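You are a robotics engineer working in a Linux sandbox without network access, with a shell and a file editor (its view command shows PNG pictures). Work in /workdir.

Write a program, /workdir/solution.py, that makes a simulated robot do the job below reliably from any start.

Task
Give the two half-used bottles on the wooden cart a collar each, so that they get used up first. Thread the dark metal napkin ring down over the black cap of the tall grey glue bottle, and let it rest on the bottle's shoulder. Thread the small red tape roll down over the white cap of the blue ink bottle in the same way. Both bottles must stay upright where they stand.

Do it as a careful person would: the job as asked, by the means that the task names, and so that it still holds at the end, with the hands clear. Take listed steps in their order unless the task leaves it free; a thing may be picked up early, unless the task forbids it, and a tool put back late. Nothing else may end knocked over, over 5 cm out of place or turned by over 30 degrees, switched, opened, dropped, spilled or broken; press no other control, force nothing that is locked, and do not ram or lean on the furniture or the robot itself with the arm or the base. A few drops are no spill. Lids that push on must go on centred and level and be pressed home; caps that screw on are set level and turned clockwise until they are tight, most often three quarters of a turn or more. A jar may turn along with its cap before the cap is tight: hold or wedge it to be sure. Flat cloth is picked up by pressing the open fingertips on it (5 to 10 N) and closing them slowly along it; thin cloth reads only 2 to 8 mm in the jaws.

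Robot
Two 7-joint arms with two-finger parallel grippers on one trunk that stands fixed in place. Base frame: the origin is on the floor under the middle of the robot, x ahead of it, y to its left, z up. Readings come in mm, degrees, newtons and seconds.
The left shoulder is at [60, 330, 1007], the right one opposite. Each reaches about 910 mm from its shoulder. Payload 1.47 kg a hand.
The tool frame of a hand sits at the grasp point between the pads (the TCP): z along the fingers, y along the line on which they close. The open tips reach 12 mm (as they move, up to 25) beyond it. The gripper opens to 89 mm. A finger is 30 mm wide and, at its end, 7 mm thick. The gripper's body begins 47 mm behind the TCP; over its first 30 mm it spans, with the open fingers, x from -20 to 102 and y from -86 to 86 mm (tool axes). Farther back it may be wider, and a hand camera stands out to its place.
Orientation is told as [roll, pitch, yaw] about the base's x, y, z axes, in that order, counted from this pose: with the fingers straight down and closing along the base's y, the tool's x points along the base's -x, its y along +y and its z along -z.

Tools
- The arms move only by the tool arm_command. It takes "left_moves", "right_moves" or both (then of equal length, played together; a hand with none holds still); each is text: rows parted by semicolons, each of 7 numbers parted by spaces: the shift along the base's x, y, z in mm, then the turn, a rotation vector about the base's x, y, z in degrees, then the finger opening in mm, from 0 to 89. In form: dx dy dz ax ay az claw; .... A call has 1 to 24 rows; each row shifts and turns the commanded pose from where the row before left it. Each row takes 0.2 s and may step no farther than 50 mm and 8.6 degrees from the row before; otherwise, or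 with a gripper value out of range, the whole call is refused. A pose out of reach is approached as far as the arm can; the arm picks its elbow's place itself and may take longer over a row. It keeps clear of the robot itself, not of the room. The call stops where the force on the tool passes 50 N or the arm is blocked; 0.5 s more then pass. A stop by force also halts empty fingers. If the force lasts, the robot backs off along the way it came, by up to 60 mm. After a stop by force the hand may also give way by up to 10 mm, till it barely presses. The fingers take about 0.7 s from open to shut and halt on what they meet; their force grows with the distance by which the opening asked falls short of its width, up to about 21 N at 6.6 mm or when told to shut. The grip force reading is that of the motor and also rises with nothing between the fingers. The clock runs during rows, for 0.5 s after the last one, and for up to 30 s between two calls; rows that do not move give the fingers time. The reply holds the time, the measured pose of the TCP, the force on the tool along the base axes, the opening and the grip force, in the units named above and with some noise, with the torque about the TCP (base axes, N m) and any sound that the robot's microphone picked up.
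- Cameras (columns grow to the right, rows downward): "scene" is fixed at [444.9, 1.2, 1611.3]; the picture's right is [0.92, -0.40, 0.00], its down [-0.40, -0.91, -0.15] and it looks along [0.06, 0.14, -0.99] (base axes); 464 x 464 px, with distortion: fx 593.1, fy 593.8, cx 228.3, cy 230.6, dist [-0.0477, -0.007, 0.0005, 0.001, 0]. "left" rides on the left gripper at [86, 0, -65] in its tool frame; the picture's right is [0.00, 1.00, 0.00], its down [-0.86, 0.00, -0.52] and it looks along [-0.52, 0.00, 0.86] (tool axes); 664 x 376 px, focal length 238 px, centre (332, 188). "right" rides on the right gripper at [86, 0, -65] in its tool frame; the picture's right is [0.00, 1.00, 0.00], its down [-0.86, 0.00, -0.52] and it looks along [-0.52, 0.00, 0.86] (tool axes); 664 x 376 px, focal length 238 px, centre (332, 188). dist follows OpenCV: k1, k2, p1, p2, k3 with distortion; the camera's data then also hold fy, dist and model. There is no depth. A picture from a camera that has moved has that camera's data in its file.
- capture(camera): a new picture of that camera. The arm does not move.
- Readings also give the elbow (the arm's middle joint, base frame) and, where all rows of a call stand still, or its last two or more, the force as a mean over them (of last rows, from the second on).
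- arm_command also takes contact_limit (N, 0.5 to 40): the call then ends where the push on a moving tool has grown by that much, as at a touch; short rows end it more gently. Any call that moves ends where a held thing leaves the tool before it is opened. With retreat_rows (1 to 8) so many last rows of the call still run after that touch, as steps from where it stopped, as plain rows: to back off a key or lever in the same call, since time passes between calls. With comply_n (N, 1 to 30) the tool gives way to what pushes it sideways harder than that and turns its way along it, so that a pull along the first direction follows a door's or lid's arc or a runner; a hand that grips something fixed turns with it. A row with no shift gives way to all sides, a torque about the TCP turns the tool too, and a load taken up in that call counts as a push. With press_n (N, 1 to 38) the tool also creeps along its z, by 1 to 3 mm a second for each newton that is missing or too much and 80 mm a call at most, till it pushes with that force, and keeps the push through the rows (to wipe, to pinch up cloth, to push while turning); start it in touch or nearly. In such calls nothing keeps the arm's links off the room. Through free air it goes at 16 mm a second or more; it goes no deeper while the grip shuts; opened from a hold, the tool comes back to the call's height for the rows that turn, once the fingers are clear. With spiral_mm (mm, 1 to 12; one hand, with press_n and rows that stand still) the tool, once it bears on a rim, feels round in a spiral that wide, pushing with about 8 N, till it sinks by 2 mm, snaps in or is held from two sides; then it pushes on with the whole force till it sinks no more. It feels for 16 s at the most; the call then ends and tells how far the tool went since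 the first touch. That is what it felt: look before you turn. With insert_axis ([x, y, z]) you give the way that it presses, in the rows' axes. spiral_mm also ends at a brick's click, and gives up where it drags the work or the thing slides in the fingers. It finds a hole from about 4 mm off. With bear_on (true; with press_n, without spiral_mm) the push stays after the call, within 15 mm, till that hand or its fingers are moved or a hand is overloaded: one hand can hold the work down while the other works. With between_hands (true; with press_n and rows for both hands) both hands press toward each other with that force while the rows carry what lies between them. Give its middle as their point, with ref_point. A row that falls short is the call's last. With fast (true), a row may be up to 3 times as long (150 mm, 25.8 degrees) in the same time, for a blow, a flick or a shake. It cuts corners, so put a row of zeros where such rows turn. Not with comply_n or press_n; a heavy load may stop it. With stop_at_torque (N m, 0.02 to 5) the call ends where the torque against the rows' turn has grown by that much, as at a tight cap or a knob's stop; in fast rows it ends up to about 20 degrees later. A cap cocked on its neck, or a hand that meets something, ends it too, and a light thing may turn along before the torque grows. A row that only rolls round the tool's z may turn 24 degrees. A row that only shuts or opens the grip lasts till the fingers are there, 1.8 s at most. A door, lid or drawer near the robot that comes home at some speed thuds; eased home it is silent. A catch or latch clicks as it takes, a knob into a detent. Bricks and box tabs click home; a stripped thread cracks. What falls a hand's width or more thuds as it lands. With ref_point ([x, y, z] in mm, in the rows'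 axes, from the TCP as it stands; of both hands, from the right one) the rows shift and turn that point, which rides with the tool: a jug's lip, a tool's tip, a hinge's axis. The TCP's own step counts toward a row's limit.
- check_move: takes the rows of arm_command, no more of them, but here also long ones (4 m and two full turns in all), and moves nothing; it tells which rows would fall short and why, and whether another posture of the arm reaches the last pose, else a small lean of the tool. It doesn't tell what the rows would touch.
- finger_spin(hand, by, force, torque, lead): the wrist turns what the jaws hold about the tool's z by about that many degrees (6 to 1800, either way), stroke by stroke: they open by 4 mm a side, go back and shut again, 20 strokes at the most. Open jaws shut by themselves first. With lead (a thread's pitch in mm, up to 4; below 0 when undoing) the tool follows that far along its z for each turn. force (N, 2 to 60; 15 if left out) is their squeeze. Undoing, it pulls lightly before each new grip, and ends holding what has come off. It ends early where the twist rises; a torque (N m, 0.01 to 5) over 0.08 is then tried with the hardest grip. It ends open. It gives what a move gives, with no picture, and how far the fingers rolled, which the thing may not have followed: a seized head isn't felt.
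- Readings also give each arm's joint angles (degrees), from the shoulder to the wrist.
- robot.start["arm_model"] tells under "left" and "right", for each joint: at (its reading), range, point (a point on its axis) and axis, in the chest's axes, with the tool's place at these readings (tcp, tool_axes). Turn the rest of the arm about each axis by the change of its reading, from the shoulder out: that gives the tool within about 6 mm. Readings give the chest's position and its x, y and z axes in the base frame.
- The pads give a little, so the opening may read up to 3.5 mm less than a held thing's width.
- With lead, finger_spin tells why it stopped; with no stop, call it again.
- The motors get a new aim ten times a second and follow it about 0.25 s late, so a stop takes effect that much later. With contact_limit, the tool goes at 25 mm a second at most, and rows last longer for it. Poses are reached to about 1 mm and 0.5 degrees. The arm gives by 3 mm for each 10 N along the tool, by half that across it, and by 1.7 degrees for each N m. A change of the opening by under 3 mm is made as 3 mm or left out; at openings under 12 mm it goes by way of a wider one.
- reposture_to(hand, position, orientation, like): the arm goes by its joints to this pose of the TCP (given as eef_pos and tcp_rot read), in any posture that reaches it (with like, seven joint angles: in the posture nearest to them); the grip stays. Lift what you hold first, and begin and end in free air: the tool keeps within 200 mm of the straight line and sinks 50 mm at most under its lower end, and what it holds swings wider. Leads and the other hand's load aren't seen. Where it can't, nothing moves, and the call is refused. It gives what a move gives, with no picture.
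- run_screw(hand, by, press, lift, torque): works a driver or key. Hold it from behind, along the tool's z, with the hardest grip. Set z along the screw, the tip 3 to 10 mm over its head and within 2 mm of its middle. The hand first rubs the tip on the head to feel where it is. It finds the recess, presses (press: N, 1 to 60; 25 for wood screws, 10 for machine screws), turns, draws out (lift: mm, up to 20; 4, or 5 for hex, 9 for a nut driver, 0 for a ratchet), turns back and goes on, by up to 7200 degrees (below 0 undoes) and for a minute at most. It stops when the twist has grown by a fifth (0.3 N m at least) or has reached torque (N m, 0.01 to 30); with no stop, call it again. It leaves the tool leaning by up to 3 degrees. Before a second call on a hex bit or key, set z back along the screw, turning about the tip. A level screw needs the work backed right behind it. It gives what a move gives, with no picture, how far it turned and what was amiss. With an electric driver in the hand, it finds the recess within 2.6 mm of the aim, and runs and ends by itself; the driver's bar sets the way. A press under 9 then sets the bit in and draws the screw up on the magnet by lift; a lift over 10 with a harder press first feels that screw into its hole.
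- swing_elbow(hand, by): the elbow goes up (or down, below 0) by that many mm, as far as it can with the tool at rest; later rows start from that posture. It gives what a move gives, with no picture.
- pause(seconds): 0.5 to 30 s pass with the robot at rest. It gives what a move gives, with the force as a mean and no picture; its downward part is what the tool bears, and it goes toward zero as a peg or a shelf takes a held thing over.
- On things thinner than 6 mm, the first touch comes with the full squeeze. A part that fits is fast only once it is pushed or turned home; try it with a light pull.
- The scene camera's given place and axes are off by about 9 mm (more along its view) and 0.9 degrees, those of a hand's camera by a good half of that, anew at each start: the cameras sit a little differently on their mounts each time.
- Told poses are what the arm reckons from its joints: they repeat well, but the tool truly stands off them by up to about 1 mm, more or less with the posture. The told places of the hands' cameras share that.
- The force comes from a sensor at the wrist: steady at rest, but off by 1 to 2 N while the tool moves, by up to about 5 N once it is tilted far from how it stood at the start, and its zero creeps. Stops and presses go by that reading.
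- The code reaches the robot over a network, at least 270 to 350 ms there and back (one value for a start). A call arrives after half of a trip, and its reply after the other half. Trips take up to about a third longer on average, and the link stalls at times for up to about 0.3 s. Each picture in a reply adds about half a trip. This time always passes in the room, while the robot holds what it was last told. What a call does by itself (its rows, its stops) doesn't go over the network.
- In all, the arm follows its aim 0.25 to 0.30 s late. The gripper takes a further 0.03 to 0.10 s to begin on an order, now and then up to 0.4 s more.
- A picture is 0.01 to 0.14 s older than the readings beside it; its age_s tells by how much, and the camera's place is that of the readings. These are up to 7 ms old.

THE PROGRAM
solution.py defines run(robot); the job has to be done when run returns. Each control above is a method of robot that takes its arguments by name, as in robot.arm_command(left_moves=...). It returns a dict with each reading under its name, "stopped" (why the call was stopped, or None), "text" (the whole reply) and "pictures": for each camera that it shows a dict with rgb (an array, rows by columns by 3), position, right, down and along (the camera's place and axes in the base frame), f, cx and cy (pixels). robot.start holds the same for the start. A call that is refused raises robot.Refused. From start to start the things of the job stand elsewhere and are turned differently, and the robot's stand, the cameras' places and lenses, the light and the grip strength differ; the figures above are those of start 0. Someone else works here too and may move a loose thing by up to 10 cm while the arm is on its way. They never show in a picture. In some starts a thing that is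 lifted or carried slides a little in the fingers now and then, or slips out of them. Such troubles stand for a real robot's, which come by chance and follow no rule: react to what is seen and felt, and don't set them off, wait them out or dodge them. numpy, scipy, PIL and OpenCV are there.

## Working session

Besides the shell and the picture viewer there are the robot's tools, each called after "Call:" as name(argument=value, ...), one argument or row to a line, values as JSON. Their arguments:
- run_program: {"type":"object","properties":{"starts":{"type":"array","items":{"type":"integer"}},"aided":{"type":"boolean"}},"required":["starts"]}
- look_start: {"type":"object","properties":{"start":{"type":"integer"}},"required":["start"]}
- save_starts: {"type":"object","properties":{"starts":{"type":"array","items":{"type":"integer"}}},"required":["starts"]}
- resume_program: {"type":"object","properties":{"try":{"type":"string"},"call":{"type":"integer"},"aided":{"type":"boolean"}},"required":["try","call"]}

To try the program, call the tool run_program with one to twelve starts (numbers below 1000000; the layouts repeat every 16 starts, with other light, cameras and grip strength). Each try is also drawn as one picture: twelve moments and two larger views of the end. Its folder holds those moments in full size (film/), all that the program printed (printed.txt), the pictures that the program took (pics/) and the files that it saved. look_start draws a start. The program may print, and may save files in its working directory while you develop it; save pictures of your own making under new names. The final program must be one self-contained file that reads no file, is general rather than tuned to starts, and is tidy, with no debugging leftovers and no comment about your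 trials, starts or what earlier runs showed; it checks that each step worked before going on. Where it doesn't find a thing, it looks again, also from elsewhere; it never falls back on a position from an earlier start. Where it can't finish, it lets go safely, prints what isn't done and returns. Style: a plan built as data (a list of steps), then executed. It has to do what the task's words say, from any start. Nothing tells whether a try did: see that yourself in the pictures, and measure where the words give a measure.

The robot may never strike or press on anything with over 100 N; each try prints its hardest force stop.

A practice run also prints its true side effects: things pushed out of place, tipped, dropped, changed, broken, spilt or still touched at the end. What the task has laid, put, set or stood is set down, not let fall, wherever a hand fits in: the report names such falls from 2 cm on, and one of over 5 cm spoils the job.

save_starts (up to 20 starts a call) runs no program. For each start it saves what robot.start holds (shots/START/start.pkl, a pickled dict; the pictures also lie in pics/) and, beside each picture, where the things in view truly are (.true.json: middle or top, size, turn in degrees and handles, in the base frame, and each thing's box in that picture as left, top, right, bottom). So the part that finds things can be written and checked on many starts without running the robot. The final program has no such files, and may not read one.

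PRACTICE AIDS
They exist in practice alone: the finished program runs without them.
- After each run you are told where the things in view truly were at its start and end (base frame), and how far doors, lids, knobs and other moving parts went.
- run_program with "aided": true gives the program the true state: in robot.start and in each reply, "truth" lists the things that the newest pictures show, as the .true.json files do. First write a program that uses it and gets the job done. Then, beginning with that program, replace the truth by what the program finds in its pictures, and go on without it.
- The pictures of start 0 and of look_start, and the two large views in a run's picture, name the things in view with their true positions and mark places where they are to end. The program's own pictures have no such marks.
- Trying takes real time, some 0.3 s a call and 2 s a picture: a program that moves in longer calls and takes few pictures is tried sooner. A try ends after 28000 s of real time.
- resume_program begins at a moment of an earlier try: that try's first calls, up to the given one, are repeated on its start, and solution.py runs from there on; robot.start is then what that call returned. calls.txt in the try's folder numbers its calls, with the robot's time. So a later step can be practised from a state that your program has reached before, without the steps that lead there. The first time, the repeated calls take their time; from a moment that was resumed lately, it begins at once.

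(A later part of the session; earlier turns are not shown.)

View /workdir/m_hand.png

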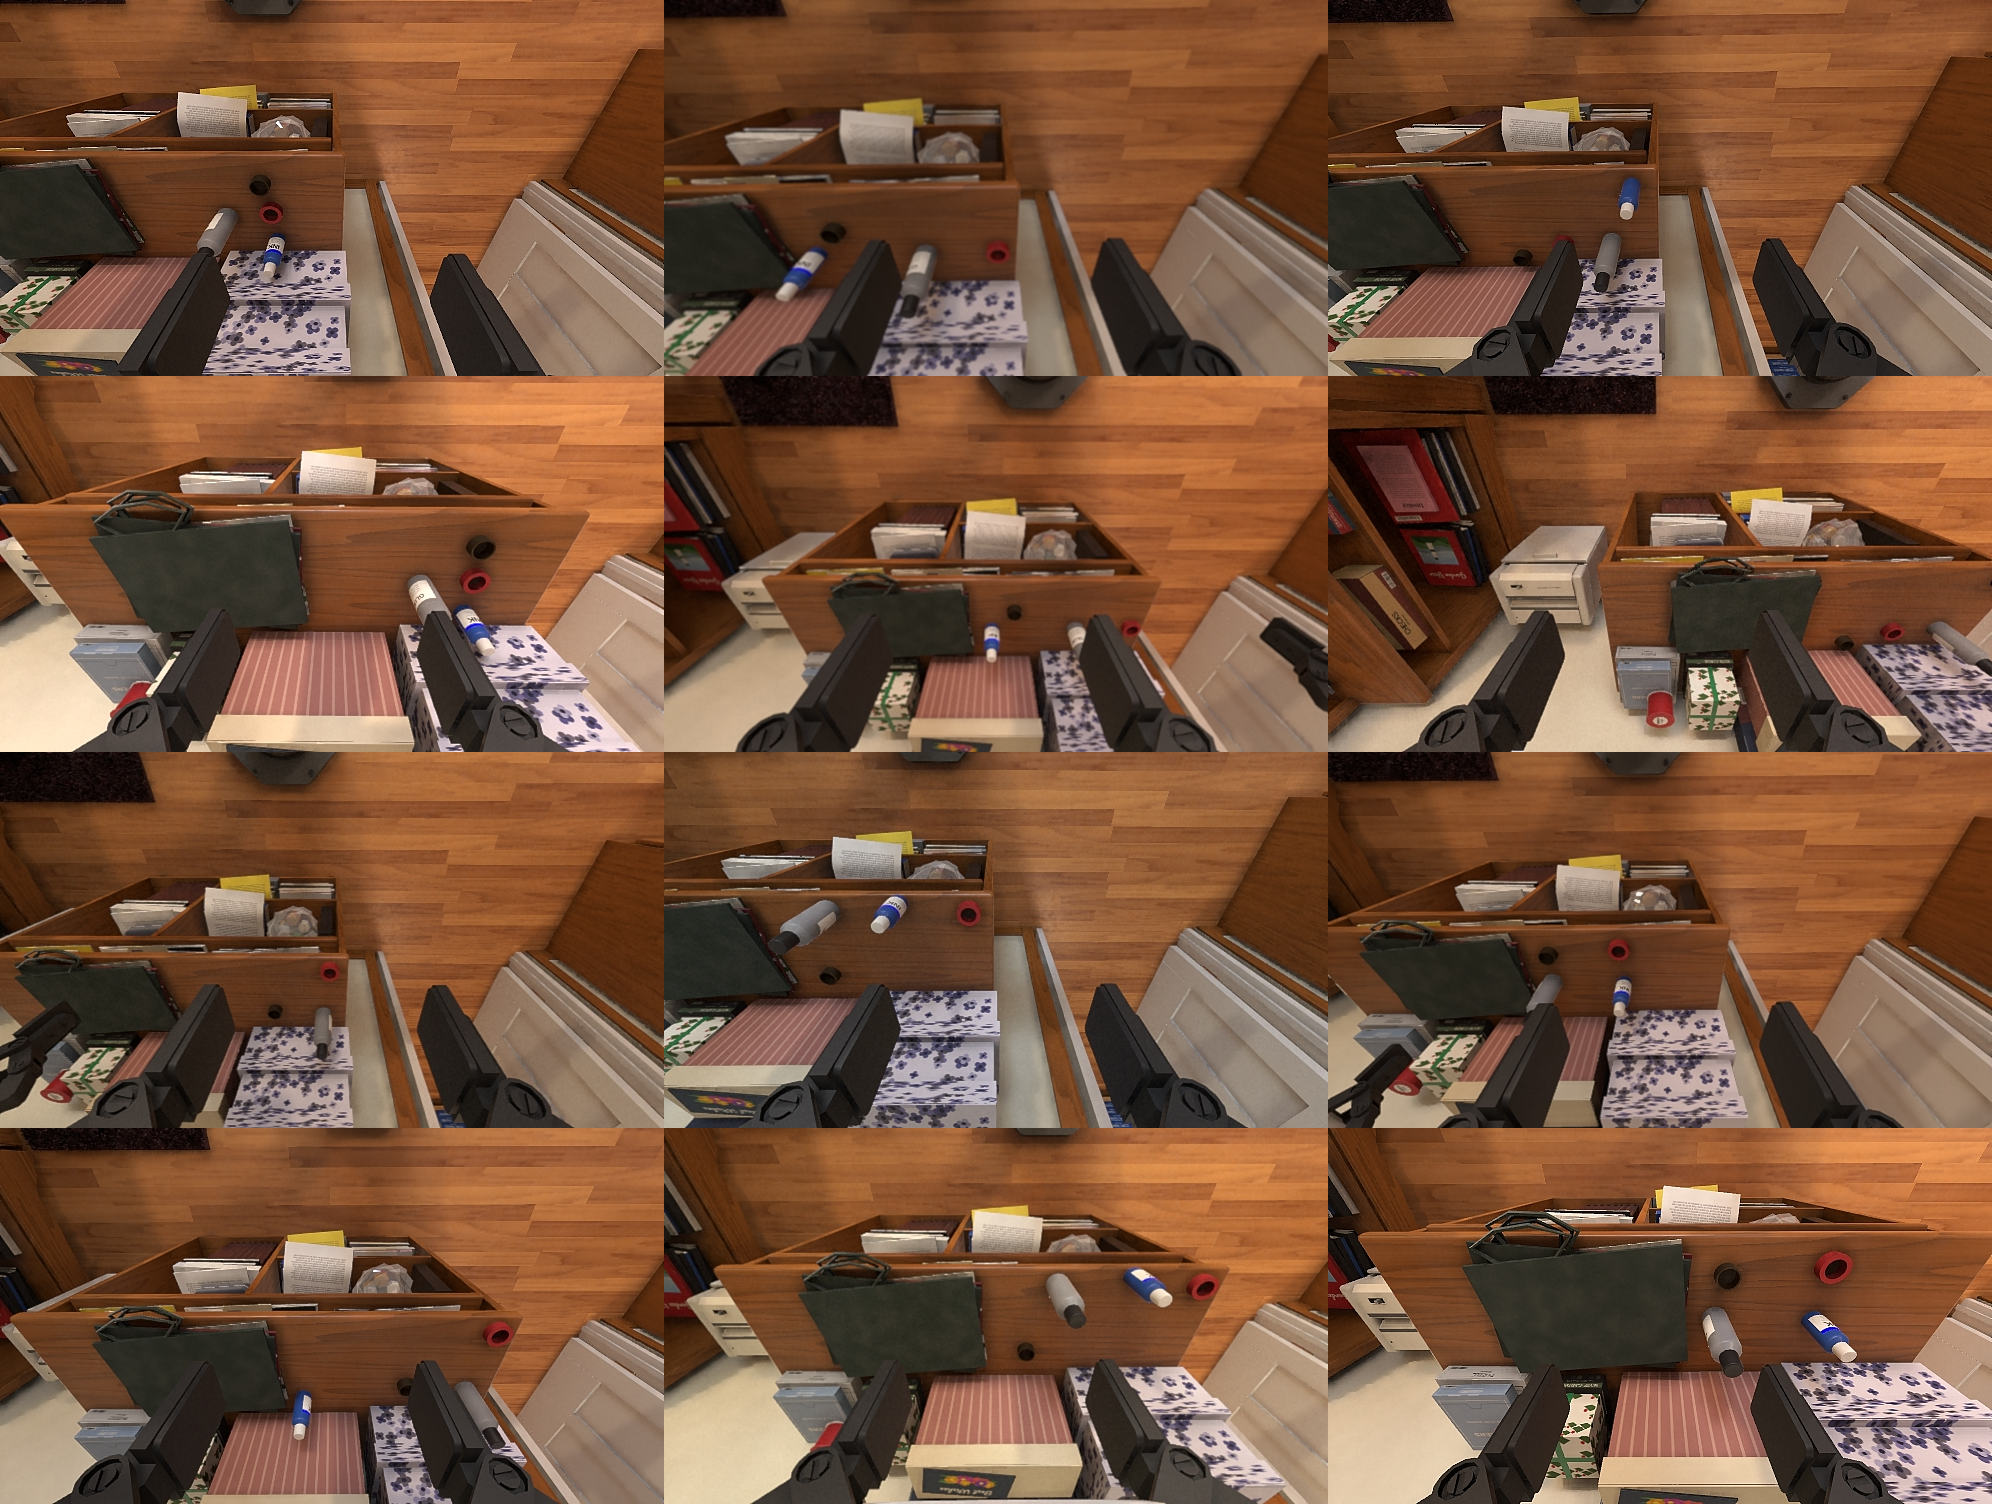

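```bash
cd /workdir; cat > common_x.py <<'E'
import numpy as np, pickle, time
from scipy.spatial.transform import Rotation as Rot
R0=np.diag([-1.,1,-1])
def rot_of(rpy): return Rot.from_euler('xyz',rpy,degrees=True).as_matrix()@R0
class H:
    def __init__(s,robot):
        s.r=robot; s.last=robot.start; s.log=[]
    def pose(s,h): return np.array(s.last[h+'_eef_pos']),rot_of(s.last[h+'_tcp_rot'])
    def go(s,h,p,R=None,gap=89,still=0,**k):
        p0,Rn=s.pose(h)
        if R is None: R=Rn
        d=np.array(p,float)-p0; rv=Rot.from_matrix(R@Rn.T).as_rotvec(degrees=True)
        n=max(1,int(np.ceil(max(np.linalg.norm(d)/45,np.linalg.norm(rv)/8))))
        rows=[' '.join('%.3f'%v for v in [*(d/n),*(rv/n),gap])]*n+['0 0 0 0 0 0 %.1f'%gap]*still
        for i in range(0,len(rows),24):
            t=time.time()
            s.last=s.r.arm_command(**{h+'_moves':';'.join(rows[i:i+24])},**k)
        print('go',h,np.round(p,1),'->',s.last[h+'_eef_pos'],s.last[h+'_tcp_rot'],s.last['stopped'],list(s.last.get('pictures',{})),s.last['time_s'],s.last[h+'_ft_force'],s.last[h+'_finger_gap'],s.last[h+'_joint angles'])
        return s.last
    def cap(s,c,tag=''):
        r=s.r.capture(camera=c); s.log.append((tag,c,r)); return r
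    def save(s): pickle.dump(s.log,open('log.pkl','wb'))
def truth(r): return {t['name']:t for t in (r['truth']['things'] if isinstance(r['truth'],dict) else r['truth'])}
E
cat common_x.py > solution.py; cat >> solution.py <<'E'
def run(robot):
    h=H(robot); T=truth(robot.start)
    print(robot.start.keys()); print(robot.start['truth'])
    r=h.go('right',[400,-350,1050]); print(r['text']); print(r.keys())
    r=h.go('left',[550,50,1050]); r=h.cap('left','over'); print(r['text']); print(r.keys())
    for n,z in [('glue bottle',885),('ink bottle',880),('paper tape roll',880),('napkin ring',880)]:
        c=T[n]['centre']
        h.go('left',[c[0]-10,c[1],950]); h.cap('left',n)
        h.go('left',[c[0],c[1],z]); h.cap('left',n); h.cap('scene',n);h.cap('right',n)
        h.go('left',[c[0]-10,c[1],950])
    # side view from the right hand
    h.go('left',[600,100,900])
    h.go('right',[400,-250,1000],rot_of([0,-45,45]));h.cap('right','side')
    h.go('right',[420,-200,880],rot_of([0,-55,60]));h.cap('right','side')
    h.go('left',[600,100,900],gap=35,still=4);h.cap('right','side');h.cap('left','g35')
    h.go('left',[600,100,900],rot_of([0,0,-60]),gap=50,still=4);h.cap('right','side');h.cap('left','g50')
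    h.save()
E
```

```text
(no output)
```

Call:
run_program(
  starts=[0],
  aided=true,
)

```text
start 0: the program ran to its end; ended at 44 s after 42 calls; force stops 0; side effects: none; picture: runs/002_start0/film.png
truly, at the start (base frame, mm): napkin ring middle [533.0, 117.0, 739.0], turned -58.0 degrees; glue bottle middle [611.0, 37.0, 792.0], turned -18.0 degrees; paper tape roll middle [598.0, 129.0, 737.0], turned -105.0 degrees; ink bottle middle [674.0, 132.0, 777.0], turned -91.0 degrees; card box lid middle [785.0, -145.0, 911.0], turned -90.0 degrees; gift card middle [785.0, -190.0, 930.0], turned -100.0 degrees; flat gift bag middle [574.0, -322.0, 754.0], turned -84.0 degrees; flat gift bag middle [570.0, -322.0, 747.0], turned -95.0 degrees; flat gift bag middle [571.0, -317.0, 740.0], turned -92.0 degrees; flat gift bag middle [572.0, -321.0, 733.0], turned -84.0 degrees; card box middle [785.0, -145.0, 828.0], turned -90.0 degrees; envelope middle [602.0, -233.0, 661.0], turned -178.0 degrees; magazine middle [601.0, -227.0, 653.0], turned -177.0 degrees; booklet middle [607.0, -232.0, 647.0], turned -178.0 degrees; booklet middle [613.0, 66.0, 653.0], turned -177.0 degrees; cart pull out tray middle [690.0, -180.0, 635.0], slid to 0.0 (shut 0.0, open 260.0)
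truly, at the end (base frame, mm): napkin ring middle [533.0, 117.0, 739.0], turned -58.0 degrees; glue bottle middle [611.0, 37.0, 792.0], turned -18.0 degrees; paper tape roll middle [598.0, 129.0, 737.0], turned -105.0 degrees; ink bottle middle [674.0, 132.0, 777.0], turned -91.0 degrees; small keepsake box middle [820.0, 150.0, 907.0], turned -90.0 degrees; keepsake box lid middle [815.0, 150.0, 836.0], turned -90.0 degrees; small keepsake box lid middle [820.0, 149.0, 945.0], turned -90.0 degrees; envelope middle [615.0, 71.0, 662.0], turned -174.0 degrees; booklet middle [613.0, 66.0, 653.0], turned -177.0 degrees; magazine middle [611.0, 70.0, 648.0], turned 179.0 degrees; keepsake box middle [815.0, 150.0, 790.0], turned -90.0 degrees; flat gift bag middle [574.0, -322.0, 754.0], turned -84.0 degrees; flat gift bag middle [570.0, -322.0, 747.0], turned -95.0 degrees; card box lid middle [785.0, -145.0, 911.0], turned -90.0 degrees; flat gift bag middle [571.0, -317.0, 740.0], turned -92.0 degrees; flat gift bag middle [572.0, -321.0, 733.0], turned -84.0 degrees
truly, parts that move: cart pull out tray slides from 0 (shut) to 260 (open) mm: 0 at the start, 0 to 0 on the way, 0 at the end
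, 0.2] 88.8 [169.6, -43.7, -120.3, 77.9, -37.5, 79.1, -131.1]
go left [611.  37. 885.] -> [610.8, 36.7, 885.4] [0.0, 0.0, 0.0] None [] 8.8 [-0.3, -0.1, -0.6] 88.8 [169.8, -49.2, -122.2, 80.7, -42.1, 73.0, -129.3]
go left [601.  37. 950.] -> [601.1, 37.5, 950.5] [0.0, -0.1, 0.0] None [] 11.5 [-0.2, 0.5, -0.8] 88.8 [169.1, -44.1, -119.3, 77.8, -38.2, 79.4, -130.8]
go left [664. 132. 950.] -> [664.3, 131.5, 950.3] [-0.1, -0.1, -0.1] None [] 13.0 [-0.3, -0.8, -0.3] 88.8 [164.4, -47.4, -122.5, 69.8, -38.8, 82.0, -142.7]
go left [674. 132. 880.] -> [673.7, 131.2, 880.0] [0.0, -0.3, 0.0] None [] 14.8 [-1.4, 0.4, 2.8] 88.8 [163.8, -52.9, -123.9, 73.8, -43.4, 74.8, -140.5]
go left [664. 132. 950.] -> [663.9, 132.9, 949.4] [0.0, -0.1, 0.0] None [] 17.4 [0.0, 0.0, -0.2] 88.8 [163.8, -47.6, -121.9, 70.3, -39.3, 81.9, -142.4]
go left [588. 129. 950.] -> [587.6, 129.3, 949.8] [0.0, -0.2, 0.0] None [] 18.9 [-0.2, 0.3, -0.1] 88.8 [150.2, -34.9, -114.4, 94.0, -33.2, 72.8, -137.9]
go left [598. 129. 880.] -> [598.2, 128.7, 880.4] [0.1, 0.0, 0.0] None [] 20.7 [-0.1, 0.3, 0.2] 88.8 [153.5, -40.8, -119.7, 96.6, -38.5, 65.9, -135.5]
go left [588. 129. 950.] -> [588.3, 129.4, 949.8] [0.0, -0.1, 0.1] None [] 23.6 [0.4, 0.3, -0.5] 88.8 [150.3, -35.2, -114.3, 93.7, -33.4, 73.0, -137.9]
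go left [523. 117. 950.] -> [523.3, 117.0, 950.4] [0.1, -0.3, 0.1] None [] 24.8 [-0.2, 0.7, -0.1] 88.8 [139.0, -25.2, -104.6, 108.5, -26.9, 67.0, -135.9]
go left [533. 117. 880.] -> [532.7, 116.7, 879.9] [0.0, 0.0, 0.0] None [] 26.7 [-0.2, 0.2, 0.0] 88.8 [145.7, -32.0, -113.2, 111.6, -34.4, 59.6, -132.0]
go left [523. 117. 950.] -> [522.9, 116.2, 950.4] [0.0, -0.2, 0.0] None [] 29.7 [0.0, 0.3, -0.1] 88.8 [139.0, -25.2, -104.7, 108.5, -26.7, 67.0, -136.1]
go left [600 100 900] -> [600.2, 100.2, 898.9] [0.0, 0.1, 0.0] None [] 31.2 [0.1, -0.4, 0.4] 88.8 [157.7, -42.1, -119.1, 91.6, -38.6, 69.8, -133.8]
go right [ 400 -250 1000] -> [398.8, -251.3, 1000.7] [0.0, -45.1, 44.9] None [] 34.5 [0.4, 0.1, -0.6] 88.8 [64.8, -95.3, -60.5, 162.2, -66.4, 58.8, -175.6]
go right [ 420 -200  880] -> [405.2, -236.4, 969.5] [0.4, -47.3, 48.5] None [] 36.4 [0.3, 0.1, -1.1] 88.8 [72.4, -115.5, -70.3, 163.0, -82.7, 72.9, -175.3]
go left [600 100 900] -> [599.1, 99.3, 900.8] [0.1, 0.0, 0.0] None [] 38.7 [-0.1, 0.2, -0.1] 34.7 [158.3, -41.1, -120.0, 91.8, -37.5, 69.4, -134.1]
go left [600 100 900] -> [600.8, 100.1, 900.0] [-0.1, -0.2, -57.1] None [] 42.9 [0.0, 0.2, -0.1] 49.6 [152.9, -86.4, -72.8, 87.8, -86.8, 107.1, -175.3]
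```

```bash
cd /workdir; ls runs/002_start0 runs/002_start0/*; cut -c1-1200 runs/002_start0/printed.txt | head -70; head -12 runs/002_start0/calls.txt | cut -c1-200
```

```text
runs/002_start0/calls.txt
runs/002_start0/film.png
runs/002_start0/log.pkl
runs/002_start0/printed.txt
runs/002_start0/solution.py

runs/002_start0:
calls.txt
film
film.png
log.pkl
pics
printed.txt
solution.py

runs/002_start0/film:
00_0s.png
01_5s.png
02_10s.png
03_15s.png
04_16s.png
05_21s.png
06_21s.png
07_27s.png
08_28s.png
09_35s.png
10_43s.png
11_44s.png

runs/002_start0/pics:
000_left.json
000_left.png
000_right.json
000_right.png
000_scene.json
000_scene.png
003_left.json
003_left.png
006_left.json
006_left.png
008_left.json
008_left.png
009_scene.json
009_scene.png
010_right.json
010_right.png
013_left.json
013_left.png
016_left.json
016_left.png
017_scene.json
017_scene.png
018_right.json
018_right.png
021_left.json
021_left.png
024_left.json
024_left.png
025_scene.json
025_scene.png
026_right.json
026_right.png
029_left.json
029_left.png
032_left.json
032_left.png
033_scene.json
033_scene.png
034_right.json
034_right.png
039_right.json
039_right.png
041_right.json
041_right.png
043_right.json
043_right.png
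044_left.json
044_left.png
047_right.json
047_right.png
048_left.json
048_left.png
dict_keys(['stopped', 'text', 'time_s', 'left_eef_pos', 'left_tcp_rot', 'left_ft_force', 'left_moment', 'left_finger_gap', 'left_grip_force', 'left_joint angles', 'left_elbow', 'right_eef_pos', 'right_tcp_rot', 'right_ft_force', 'right_moment', 'right_finger_gap', 'right_grip_force', 'right_joint angles', 'right_elbow', 'chest position', 'chest axes', 'truth', 'pictures', 'arm_model'])
[{'name': 'napkin ring', 'centre': [533.0, 117.0, 739.0], 'size': [36.0, 34.0, 18.0], 'yaw': -58.0, 'tilt': 0, 'foot_top_z': [730.0, 748.0]}, {'name': 'glue bottle', 'centre': [611.0, 37.0, 792.0], 'size': [42.0, 40.0, 125.0], 'yaw': -18.0, 'tilt': 0, 'foot_top_z': [730.0, 855.0]}, {'name': 'paper tape roll', 'centre': [598.0, 129.0, 737.0], 'size': [44.0, 44.0, 15.0], 'yaw': -105.0, 'tilt': 0, 'foot_top_z': [730.0, 745.0]}, {'name': 'ink bottle', 'centre': [674.0, 132.0, 777.0], 'size': [34.0, 32.0, 95.0], 'yaw': -91.0, 'tilt': 0, 'foot_top_z': [730.0, 825.0]}, {'name': 'card box lid', 'centre': [785.0, -145.0, 911.0], 'size': [280.0, 110.0, 35.0], 'yaw': -90.0, 'tilt': 0, 'foot_top_z': [894.0, 929.0]}, {'name': 'gift card', 'centre': [785.0, -190.0, 930.0], 'size': [150.0, 80.0, 3.0], 'yaw': -100.0, 'tilt': 0, 'foot_top_z': [929.0, 932.0]}, {'name': 'flat gift bag', 'centre': [574.0, -322.0, 754.0], 'size': [300.0, 247.0, 8.0], 'yaw': -84.0, 'tilt': 0, 'foot_top_z': [750.0, 759.0]}, {'name': 'flat gift bag', 'centre': [570.0, -322.0, 747.0], 'size': [300.0, 247.0, 8.0], 'yaw': -95.0, 'tilt': 0, 'foot_top_z': [743.0, 752.0]}, {'name': 'flat gift bag', 'centre': [571.0, -317.0, 740
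go right [ 400 -350 1050] -> [399.7, -349.1, 1050.2] [0.0, 0.0, -0.1] None [] 2.7 [-0.1, 0.2, -0.2] 88.8 [23.8, -29.5, -21.2, 128.8, -10.4, 79.2, -172.8]
time_s: 2.7
left_eef_pos: [390.3, 248.0, 1060.6]
left_tcp_rot: [0.0, -0.1, 0.0]
left_ft_force: [-0.4, 0.1, -0.1]
left_moment: [0.0, -0.07, 0.01]
left_finger_gap: 88.8
left_grip_force: 0.1
left_joint angles: [81.6, -46.0, -45.7, 125.1, -31.1, 90.7, -134.3]
left_elbow: [70.0, 518.8, 1237.0]
right_eef_pos: [399.7, -349.1, 1050.2]
right_tcp_rot: [0.0, 0.0, -0.1]
right_ft_force: [-0.1, 0.2, -0.2]
right_moment: [-0.02, -0.01, 0.0]
right_finger_gap: 88.8
right_grip_force: 0.1
right_joint angles: [23.8, -29.5, -21.2, 128.8, -10.4, 79.2, -172.8]
right_elbow: [-24.9, -387.9, 1285.9]
right joints allow a turn about the tool's z of: [360.0, -70.0]
chest position: [-0.0, 0.0, 1007.0]
chest axes: [[1.0, 0.0, 0.0], [0.0, 1.0, 0.0], [0.0, 0.0, 1.0]]
dict_keys(['stopped', 'text', 'time_s', 'left_eef_pos', 'left_tcp_rot', 'left_ft_force', 'left_moment', 'left_finger_gap', 'left_grip_force', 'left_joint angles', 'left_elbow', 'right_eef_pos', 'right_tcp_rot', 'right_ft_force', 'right_moment', 'right_finger_gap', 'right_grip_force', 'right_joint angles', 'right_elbow', "right joints allow a turn about the tool's z of", 'chest position', 'chest axes', 'truth', 'pictures'])
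go left [ 550   50 1050] -> [550.2, 49.9, 1050.2] [0.1, 0.0, 0.0] None [] 5.0 [0.0, 0.4, -0.4] 88.8 [162.0, -32.3, -111.9, 79.6, -29.8, 87.6, -132.0]
taken
dict_keys(['stopped', 'text', 'taken', 'truth', 'pictures'])
go left [601.  37. 950.] -> [600.6, 37.1, 949.0] [0.1, 0.0, 0.0] None [] 7.1 [-0.1, -0.1, 0.2] 88.8 [169.6, -43.7, -120.3, 77.9, -37.5, 79.1, -131.1]
go left [611.  37. 885.] -> [610.8, 36.7, 885.4] [0.0, 0.0, 0.0] None [] 8.8 [-0.3, -0.1, -0.6] 88.8 [169.8, -49.2, -122.2, 80.7, -42.1, 73.0, -129.3]
go left [601.  37. 950.] -> [601.1, 37.5, 950.5] [0.0, -0.1, 0.0] None [] 11.5 [-0.2, 0.5, -0.8] 88.8 [169.1, -44.1, -119.3, 77.8, -38.2, 79.4, -130.8]
go left [664. 132. 950.] -> [664.3, 131.5, 950.3] [-0.1, -0.1, -0.1] None [] 13.0 [-0.3, -0.8, -0.3] 88.8 [164.4, -47.4, -122.5, 69.8, -38.8, 82.0, -142.7]
go left [674. 132. 880.] -> [673.7, 131.2, 880.0] [0.0, -0.3, 0.0] None [] 14.8 [-1.4, 0.4, 2.8] 88.8 [163.8, -52.9, -123.9, 73.8, -43.4, 74.8, -140.5]
go left [664. 132. 950.] -> [663.9, 132.9, 949.4] [0.0, -0.1, 0.0] None [] 17.4 [0.0, 0.0, -0.2] 88.8 [163.8, -47.6, -121.9, 70.3, -39.3, 81.9, -142.4]
go left [588. 129. 950.] -> [587.6, 129.3, 949.8] [0.0, -0.2, 0.0] None [] 18.9 [-0.2, 0.3, -0.1] 88.8 [150.2, -34.9, -114.4, 94.0, -33.2, 72.8, -137.9]
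go left [598. 129. 880.] -> [598.2, 128.7, 880.4] [0.1, 0.0, 0.0] None [] 20.7 [-0.1, 0.3, 0.2] 88.8 [153.5, -40.8, -119.7, 96.6, -38.5, 65.9, -135.5]
go left [588. 129. 950.] -> [588.3, 129.4, 949.8] [0.0, -0.1, 0.1] None [] 23.6 [0.4, 0.3, -0.5] 88.8 [150.3, -35.2, -114.3, 93.7, -33.4, 73.0, -137.9]
go left [523. 117. 950.] -> [523.3, 117.0, 950.4] [0.1, -0.3, 0.1] None [] 24.8 [-0.2, 0.7, -0.1] 88.8 [139.0, -25.2, -104.6, 108.5, -26.9, 67.0, -135.9]
go left [533. 117. 880.] -> [532.7, 116.7, 879.9] [0.0, 0.0, 0.0] None [] 26.7 [-0.2, 0.2, 0.0] 88.8 [145.7, -32.0, -113.2, 111.6, -34.4, 59.6, -132.0]
go left [523. 117. 950.] -> [522.9, 116.2, 950.4] [0.0, -0.2, 0.0] None [] 29.7 [0.0, 0.3, -0.1] 88.8 [139.0, -25.2, -104.7, 108.5, -26.7, 67.0, -136.1]
go left [600 100 900] -> [600.2, 100.2, 898.9] [0.0, 0.1, 0.0] None [] 31.2 [0.1, -0.4, 0.4] 88.8 [157.7, -42.1, -119.1, 91.6, -38.6, 69.8, -133.8]
go right [ 400 -250 1000] -> [398.8, -251.3, 1000.7] [0.0, -45.1, 44.9] None [] 34.5 [0.4, 0.1, -0.6] 88.8 [64.8, -95.3, -60.5, 162.2, -66.4, 58.8, -175.6]
go right [ 420 -200  880] -> [405.2, -236.4, 969.5] [0.4, -47.3, 48.5] None [] 36.4 [0.3, 0.1, -1.1] 88.8 [72.4, -115.5, -70.3, 163.0, -82.7, 72.9, -175.3]
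go left [600 100 900] -> [599.1, 99.3, 900.8] [0.1, 0.0, 0.0] None [] 38.7 [-0.1, 0.2, -0.1] 34.7 [158.3, -41.1, -120.0, 91.8, -37.5, 69.4, -134.1]
go left [600 100 900] -> [600.8, 100.1, 900.0] [-0.1, -0.2, -57.1] None [] 42.9 [0.0, 0.2, -0.1] 49.6 [152.9, -86.4, -72.8, 87.8, -86.8, 107.1, -175.3]
1 2.7 s arm_command
2 5.0 s arm_command
3 5.3 s capture
4 7.1 s arm_command
5 7.4 s capture
6 8.8 s arm_command
7 9.2 s capture
8 9.6 s capture
9 10.1 s capture
10 11.5 s arm_command
11 13.0 s arm_command
12 13.3 s capture
```

View /workdir/runs/002_start0/film.png

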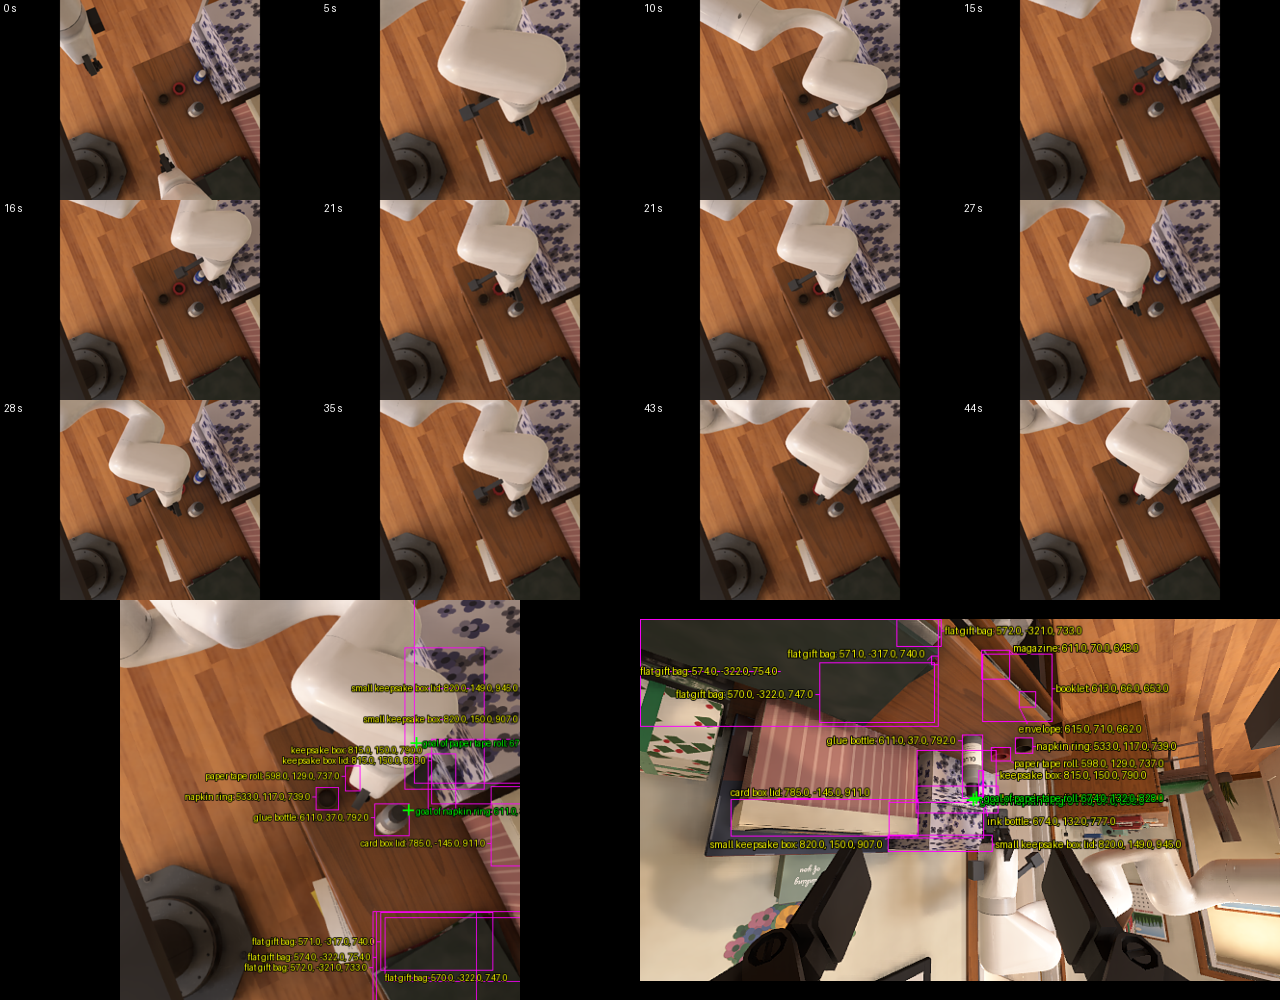

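```bash
cd /workdir; cat > mont.py <<'E'
import sys
from PIL import Image, ImageDraw
out=sys.argv[1]; cols=int(sys.argv[2]); fs=sys.argv[3:]
ims=[Image.open(f).convert('RGB') for f in fs]
w=max(i.width for i in ims); h=max(i.height for i in ims)
W=Image.new('RGB',(w*cols,h*((len(ims)+cols-1)//cols)))
for k,(i,f) in enumerate(zip(ims,fs)):
    ImageDraw.Draw(i).text((3,3),f[-24:],fill=(255,255,0)); W.paste(i,((k%cols)*w,(k//cols)*h))
W.save(out)
E
cd runs/002_start0/pics; python3 /workdir/mont.py /workdir/m.png 3 003_left.png 006_left.png 008_left.png 016_left.png 024_left.png 032_left.png 041_right.png 044_left.png 047_right.png
python3 - <<'E'
import pickle
L=pickle.load(open('/workdir/runs/002_start0/log.pkl','rb'))
T={}
for tag,c,r in L:
    for t in r['truth']: T[t['name']]=t
for n,t in T.items(): print(t)
E
```

```text
{'name': 'napkin ring', 'centre': [533.0, 117.0, 739.0], 'size': [36.0, 34.0, 18.0], 'yaw': -58.0, 'tilt': 0, 'foot_top_z': [730.0, 748.0]}
{'name': 'glue bottle', 'centre': [611.0, 37.0, 792.0], 'size': [42.0, 40.0, 125.0], 'yaw': -18.0, 'tilt': 0, 'foot_top_z': [730.0, 855.0]}
{'name': 'paper tape roll', 'centre': [598.0, 129.0, 737.0], 'size': [44.0, 44.0, 15.0], 'yaw': -105.0, 'tilt': 0, 'foot_top_z': [730.0, 745.0]}
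{'name': 'ink bottle', 'centre': [674.0, 132.0, 777.0], 'size': [34.0, 32.0, 95.0], 'yaw': -91.0, 'tilt': 0, 'foot_top_z': [730.0, 825.0]}
{'name': 'small keepsake box lid', 'centre': [820.0, 149.0, 945.0], 'size': [255.0, 200.0, 35.0], 'yaw': -90.0, 'tilt': 0, 'foot_top_z': [928.0, 963.0]}
{'name': 'small keepsake box', 'centre': [820.0, 150.0, 907.0], 'size': [247.0, 192.0, 106.0], 'yaw': -90.0, 'tilt': 0, 'foot_top_z': [854.0, 960.0]}
{'name': 'card box lid', 'centre': [785.0, -145.0, 911.0], 'size': [280.0, 110.0, 35.0], 'yaw': -90.0, 'tilt': 0, 'foot_top_z': [894.0, 929.0]}
{'name': 'keepsake box lid', 'centre': [815.0, 150.0, 836.0], 'size': [270.0, 215.0, 35.0], 'yaw': -90.0, 'tilt': 0, 'foot_top_z': [819.0, 854.0]}
{'name': 'flat gift bag', 'centre': [572.0, -321.0, 733.0], 'size': [300.0, 247.0, 8.0], 'yaw': -84.0, 'tilt': 0, 'foot_top_z': [729.0, 738.0]}
{'name': 'gift card', 'centre': [785.0, -190.0, 930.0], 'size': [150.0, 80.0, 3.0], 'yaw': -100.0, 'tilt': 0, 'foot_top_z': [929.0, 932.0]}
{'name': 'card box', 'centre': [785.0, -145.0, 828.0], 'size': [272.0, 102.0, 196.0], 'yaw': -90.0, 'tilt': 0, 'foot_top_z': [730.0, 926.0]}
{'name': 'keepsake box', 'centre': [815.0, 150.0, 790.0], 'size': [262.0, 207.0, 121.0], 'yaw': -90.0, 'tilt': 0, 'foot_top_z': [730.0, 851.0]}
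{'name': 'album box', 'centre': [890.0, -150.0, 850.0], 'size': [310.0, 70.0, 240.0], 'yaw': -90.0, 'tilt': 0, 'foot_top_z': [730.0, 970.0]}
{'name': 'cart pull out tray', 'centre': [690.0, -180.0, 635.0], 'handles': [[480.0, -180.0, 635.0]], 'moves': 'slides', 'axis': [-1.0, 0.0, 0.0], 'now': 0.0, 'shut_open': [0.0, 260.0]}
{'name': 'envelope', 'centre': [615.0, 71.0, 662.0], 'size': [225.0, 100.0, 3.0], 'yaw': -174.0, 'tilt': 0, 'foot_top_z': [661.0, 664.0]}
{'name': 'booklet', 'centre': [613.0, 66.0, 653.0], 'size': [216.0, 279.0, 4.0], 'yaw': -177.0, 'tilt': 0, 'foot_top_z': [651.0, 655.0]}
{'name': 'magazine', 'centre': [611.0, 70.0, 648.0], 'size': [200.0, 265.0, 6.0], 'yaw': 179.0, 'tilt': 0, 'foot_top_z': [645.0, 651.0]}
```

View /workdir/m.png

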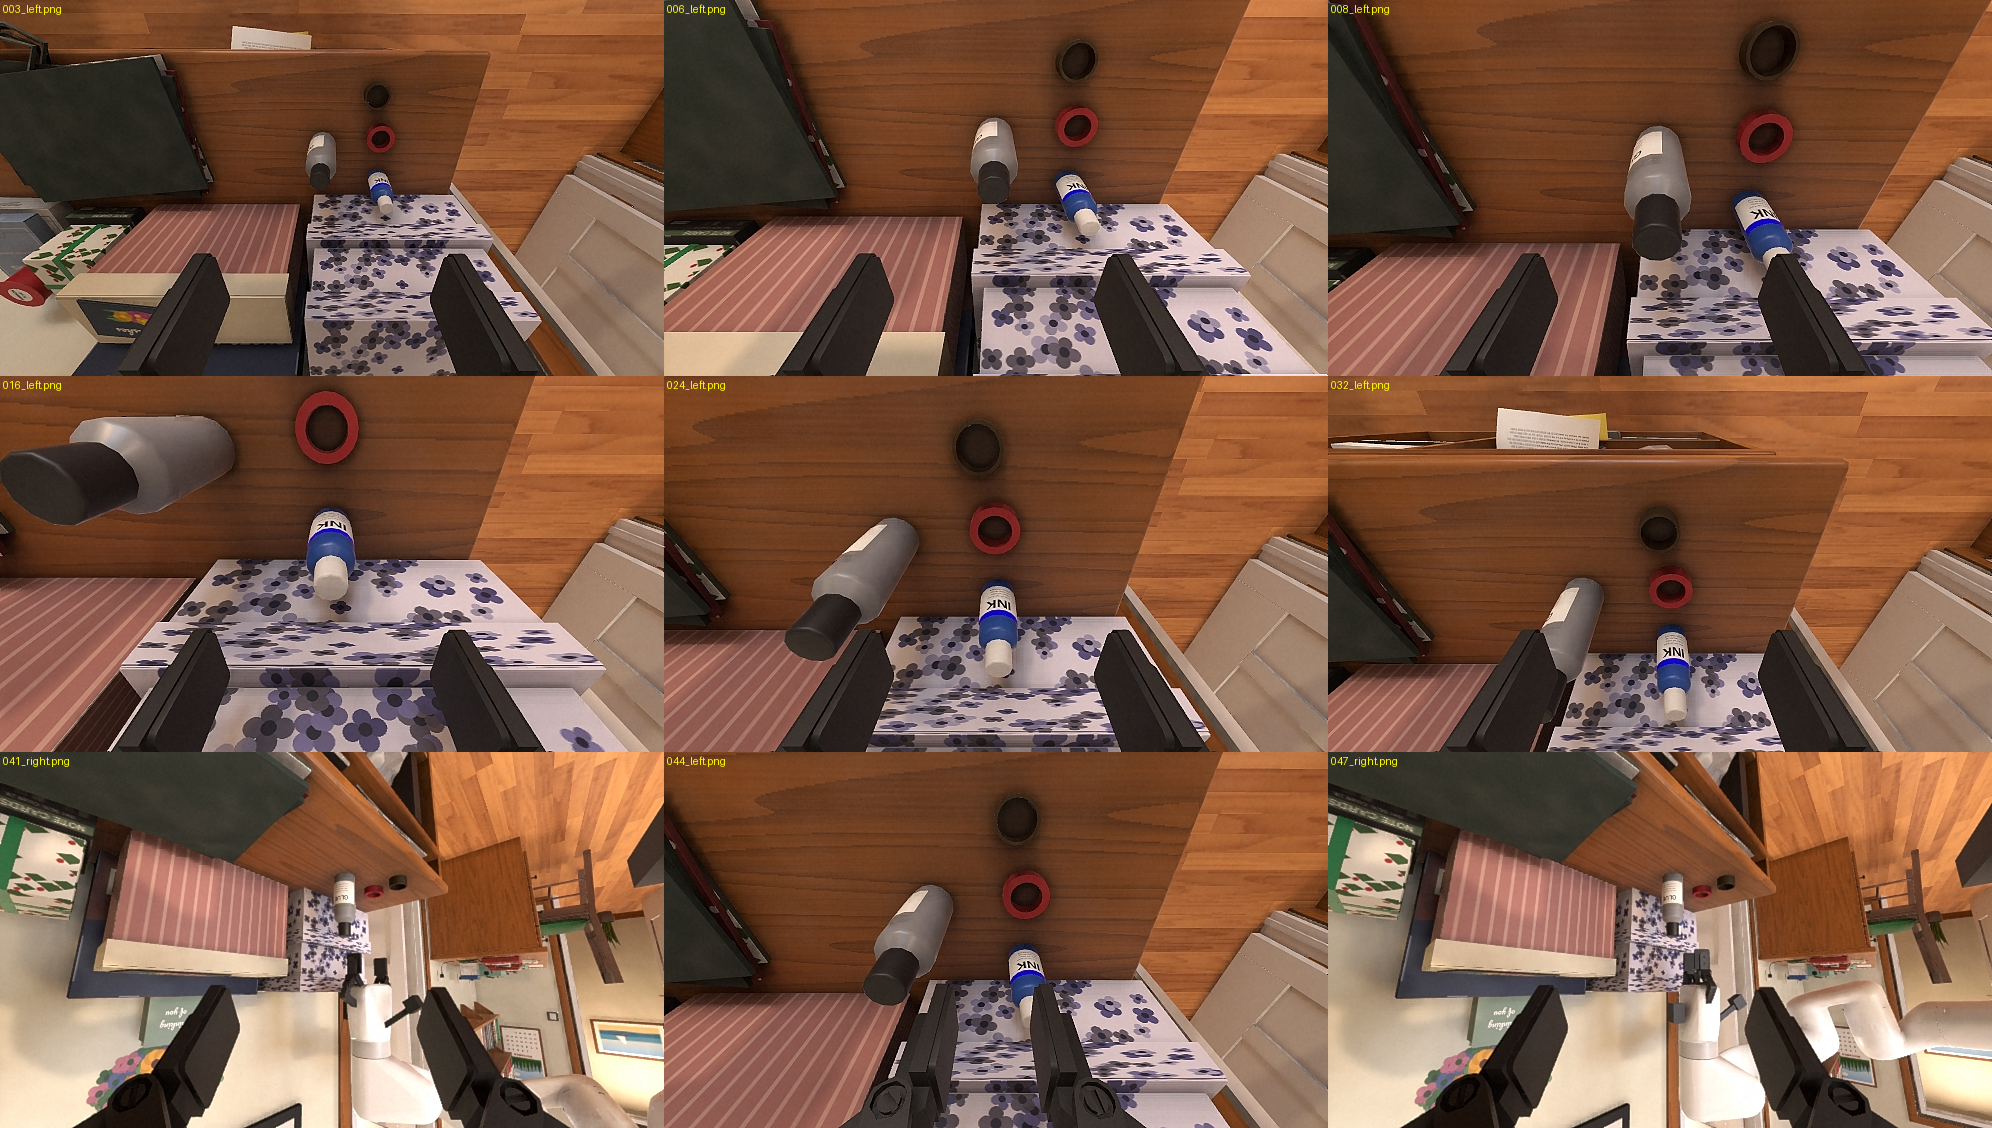

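```bash
cd /workdir; cat common_x.py > solution.py; cat >> solution.py <<'E'
def run(robot):
    h=H(robot); T=truth(robot.start)
    h.go('right',[400,-400,1050])
    # side and front outline of the left hand under the scene camera
    def rp(R,p,gap=50):
        e=Rot.from_matrix(R@R0.T).as_euler('xyz',degrees=True)
        h.last=robot.reposture_to(hand='left',position=p,orientation=list(e))
        h.go('left',p,R,gap=gap,still=4)
        h.log.append(('state','',h.last)); h.cap('scene','outline')
    Rside=np.array([[-1.,0,0],[0,0,-1],[0,-1,0]]).T
    Rside=np.column_stack([[-1,0,0],[0,0,-1],[0,-1,0]]).astype(float)
    print(np.linalg.det(Rside))
    try:
        rp(Rside,[480,-60,1150])
        Rf=Rot.from_rotvec([0,-90,0],degrees=True).as_matrix()@Rside
        for g in (89,55,35):
            rp(Rf,[480,-60,1150],g)
    except robot.Refused as e: print(e)
    h.last=robot.reposture_to(hand='left',position=[480,120,1000],orientation=[0,0,0])
    h.go('left',[533,117,900],rot_of([0,0,0]))
    c=T['napkin ring']['centre']
    h.go('left',[c[0],c[1],790],gap=60); h.cap('left','nap')
    h.go('left',[c[0],c[1],765],gap=60); h.cap('left','nap')
    h.go('left',[c[0],c[1],754.5],gap=60); h.cap('left','nap')
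    r=h.go('left',[c[0],c[1],754.5],gap=0,still=5); h.cap('left','held'); print(r['text'])
    h.go('left',[c[0],c[1],900],gap=0); r=h.cap('left','held'); print(truth(r).get('napkin ring'))
    g=T['glue bottle']['centre']
    h.go('left',[g[0]-45,g[1],900],gap=0); h.cap('left','held')
    h.go('left',[g[0],g[1],900],gap=0); h.cap('left','held')
    h.go('left',[g[0],g[1],886],gap=0); r=h.cap('left','held'); print(truth(r).get('napkin ring'))
    r=h.go('left',[g[0],g[1],840],gap=0,contact_limit=3); print(r['text']); r=h.cap('left','held'); print(truth(r).get('napkin ring'))
    p,_=h.pose('left')
    h.go('left',p,gap=55,still=3); h.cap('left','rel')
    h.go('left',p+[0,0,40],gap=55); r=h.cap('left','rel'); print(truth(r).get('napkin ring'),truth(r).get('glue bottle'))
    h.go('left',p+[-40,0,40],gap=89); r=h.cap('left','rel')
    h.save()
E
```

```text
(no output)
```

Call:
run_program(
  starts=[0],
  aided=true,
)

```text
start 0: the program ran to its end; ended at 54 s after 39 calls; force stops 0; side effects: none; picture: runs/003_start0/film.png
truly, at the start (base frame, mm): napkin ring middle [533.0, 117.0, 739.0], turned -58.0 degrees; glue bottle middle [611.0, 37.0, 792.0], turned -18.0 degrees; paper tape roll middle [598.0, 129.0, 737.0], turned -105.0 degrees; ink bottle middle [674.0, 132.0, 777.0], turned -91.0 degrees; card box lid middle [785.0, -145.0, 911.0], turned -90.0 degrees; gift card middle [785.0, -190.0, 930.0], turned -100.0 degrees; flat gift bag middle [574.0, -322.0, 754.0], turned -84.0 degrees; flat gift bag middle [570.0, -322.0, 747.0], turned -95.0 degrees; flat gift bag middle [571.0, -317.0, 740.0], turned -92.0 degrees; flat gift bag middle [572.0, -321.0, 733.0], turned -84.0 degrees; card box middle [785.0, -145.0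, 828.0], turned -90.0 degrees; envelope middle [602.0, -233.0, 661.0], turned -178.0 degrees; magazine middle [601.0, -227.0, 653.0], turned -177.0 degrees; booklet middle [607.0, -232.0, 647.0], turned -178.0 degrees; booklet middle [613.0, 66.0, 653.0], turned -177.0 degrees; cart pull out tray middle [690.0, -180.0, 635.0], slid to 0.0 (shut 0.0, open 260.0)
truly, at the end (base frame, mm): napkin ring middle [611.0, 36.0, 836.0], turned -55.0 degrees; glue bottle middle [611.0, 37.0, 792.0], turned -18.0 degrees; paper tape roll middle [598.0, 129.0, 737.0], turned -105.0 degrees; ink bottle middle [674.0, 132.0, 777.0], turned -91.0 degrees; small keepsake box middle [820.0, 150.0, 907.0], turned -90.0 degrees; small keepsake box lid middle [820.0, 150.0, 945.0], turned -90.0 degrees; keepsake box lid middle [815.0, 150.0, 836.0], turned -90.0 degrees; card box lid middle [785.0, -145.0, 911.0], turned -90.0 degrees; card box middle [785.0, -145.0, 828.0], turned -90.0 degrees; keepsake box middle [815.0, 150.0, 790.0], turned -90.0 degrees; gift card middle [785.0, -190.0, 930.0], turned -100.0 degrees; flat gift bag middle [574.0, -322.0, 754.0], turned -84.0 degrees; flat gift bag middle [570.0, -322.0, 747.0], turned -95.0 degrees; flat gift bag middle [571.0, -317.0, 740.0], turned -92.0 degrees; envelope middle [602.0, -233.0, 661.0], turned -178.0 degrees; album box middle [890.0, -150.0, 850.0], turned -90.0 degrees
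truly, parts that move: cart pull out tray slides from 0 (shut) to 260 (open) mm: 0 at the start, 0 to 0 on the way, 0 at the end
 901.1] [-0.2, 0.2, 0.3] None [] 44.0 [-0.8, -0.4, -0.7] 36.0 [171.5, -46.2, -125.1, 79.9, -37.8, 73.2, -131.1]
go left [611.  37. 886.] -> [611.3, 38.4, 884.8] [-0.2, 0.2, 0.3] None [] 45.7 [-0.1, 0.5, -0.3] 36.0 [171.1, -47.4, -125.5, 81.0, -38.9, 71.5, -130.7]
{'name': 'napkin ring', 'centre': [611.0, 38.0, 870.0], 'size': [36.0, 34.0, 18.0], 'yaw': -58.0, 'tilt': 0, 'foot_top_z': [861.0, 879.0]}
go left [611.  37. 840.] -> [611.9, 38.1, 879.2] [-0.2, 0.2, 0.3] stopped in row 1 (left hand): the force on the tool changed by as much as was asked; the commanded pose now lies on the row's line, as far along as the tool got [] 47.7 [0.0, 0.6, -0.1] 36.0 [171.1, -48.0, -125.4, 81.2, -39.5, 71.1, -130.4]
time_s: 47.7
left_eef_pos: [611.9, 38.1, 879.2]
left_tcp_rot: [-0.2, 0.2, 0.3]
left_ft_force: [0.0, 0.6, -0.1]
left_moment: [-0.08, -0.01, 0.01]
left_finger_gap: 36.0
left_grip_force: 21.4
left_joint angles: [171.1, -48.0, -125.4, 81.2, -39.5, 71.1, -130.4]
left_elbow: [301.8, 325.0, 1180.1]
right_eef_pos: [400.3, -400.1, 1049.2]
right_tcp_rot: [0.0, 0.0, -0.1]
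right_ft_force: [-0.7, 0.1, -0.2]
right_moment: [-0.02, -0.09, -0.01]
right_finger_gap: 88.8
right_grip_force: 0.0
right_joint angles: [30.0, -31.6, -32.3, 127.5, -16.5, 80.4, -175.4]
right_elbow: [-25.9, -412.0, 1279.9]
left joints allow a turn about the tool's z of: [50.0, -300.0]
chest position: [-0.0, 0.0, 1007.0]
chest axes: [[1.0, 0.0, 0.0], [0.0, 1.0, 0.0], [0.0, 0.0, 1.0]]
stopped in row 1 (left hand): the force on the tool changed by as much as was asked; the commanded pose now lies on the row's line, as far along as the tool got
{'name': 'napkin ring', 'centre': [612.0, 38.0, 864.0], 'size': [36.0, 34.0, 18.0], 'yaw': -58.0, 'tilt': 1, 'foot_top_z': [854.0, 873.0]}
go left [611.9  38.1 879.2] -> [611.9, 37.9, 879.2] [-0.2, 0.2, 0.3] None [] 50.0 [0.0, 0.4, -0.1] 54.7 [171.1, -48.0, -125.4, 81.2, -39.5, 71.1, -130.4]
go left [611.9  38.1 919.2] -> [611.4, 39.0, 919.4] [-0.2, 0.1, 0.3] None [] 51.5 [-0.1, 0.3, -0.5] 54.7 [170.7, -46.1, -123.0, 78.1, -38.2, 76.0, -131.4]
{'name': 'napkin ring', 'centre': [611.0, 36.0, 836.0], 'size': [36.0, 34.0, 18.0], 'yaw': -55.0, 'tilt': 0, 'foot_top_z': [827.0, 845.0]} {'name': 'glue bottle', 'centre': [611.0, 37.0, 792.0], 'size': [42.0, 40.0, 125.0], 'yaw': -18.0, 'tilt': 0, 'foot_top_z': [730.0, 855.0]}
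go left [571.9  38.1 919.2] -> [572.0, 37.5, 919.0] [-0.2, 0.2, 0.3] None [] 53.6 [0.1, 0.6, -0.2] 88.8 [165.8, -40.0, -120.3, 89.3, -35.6, 71.6, -128.6]
```

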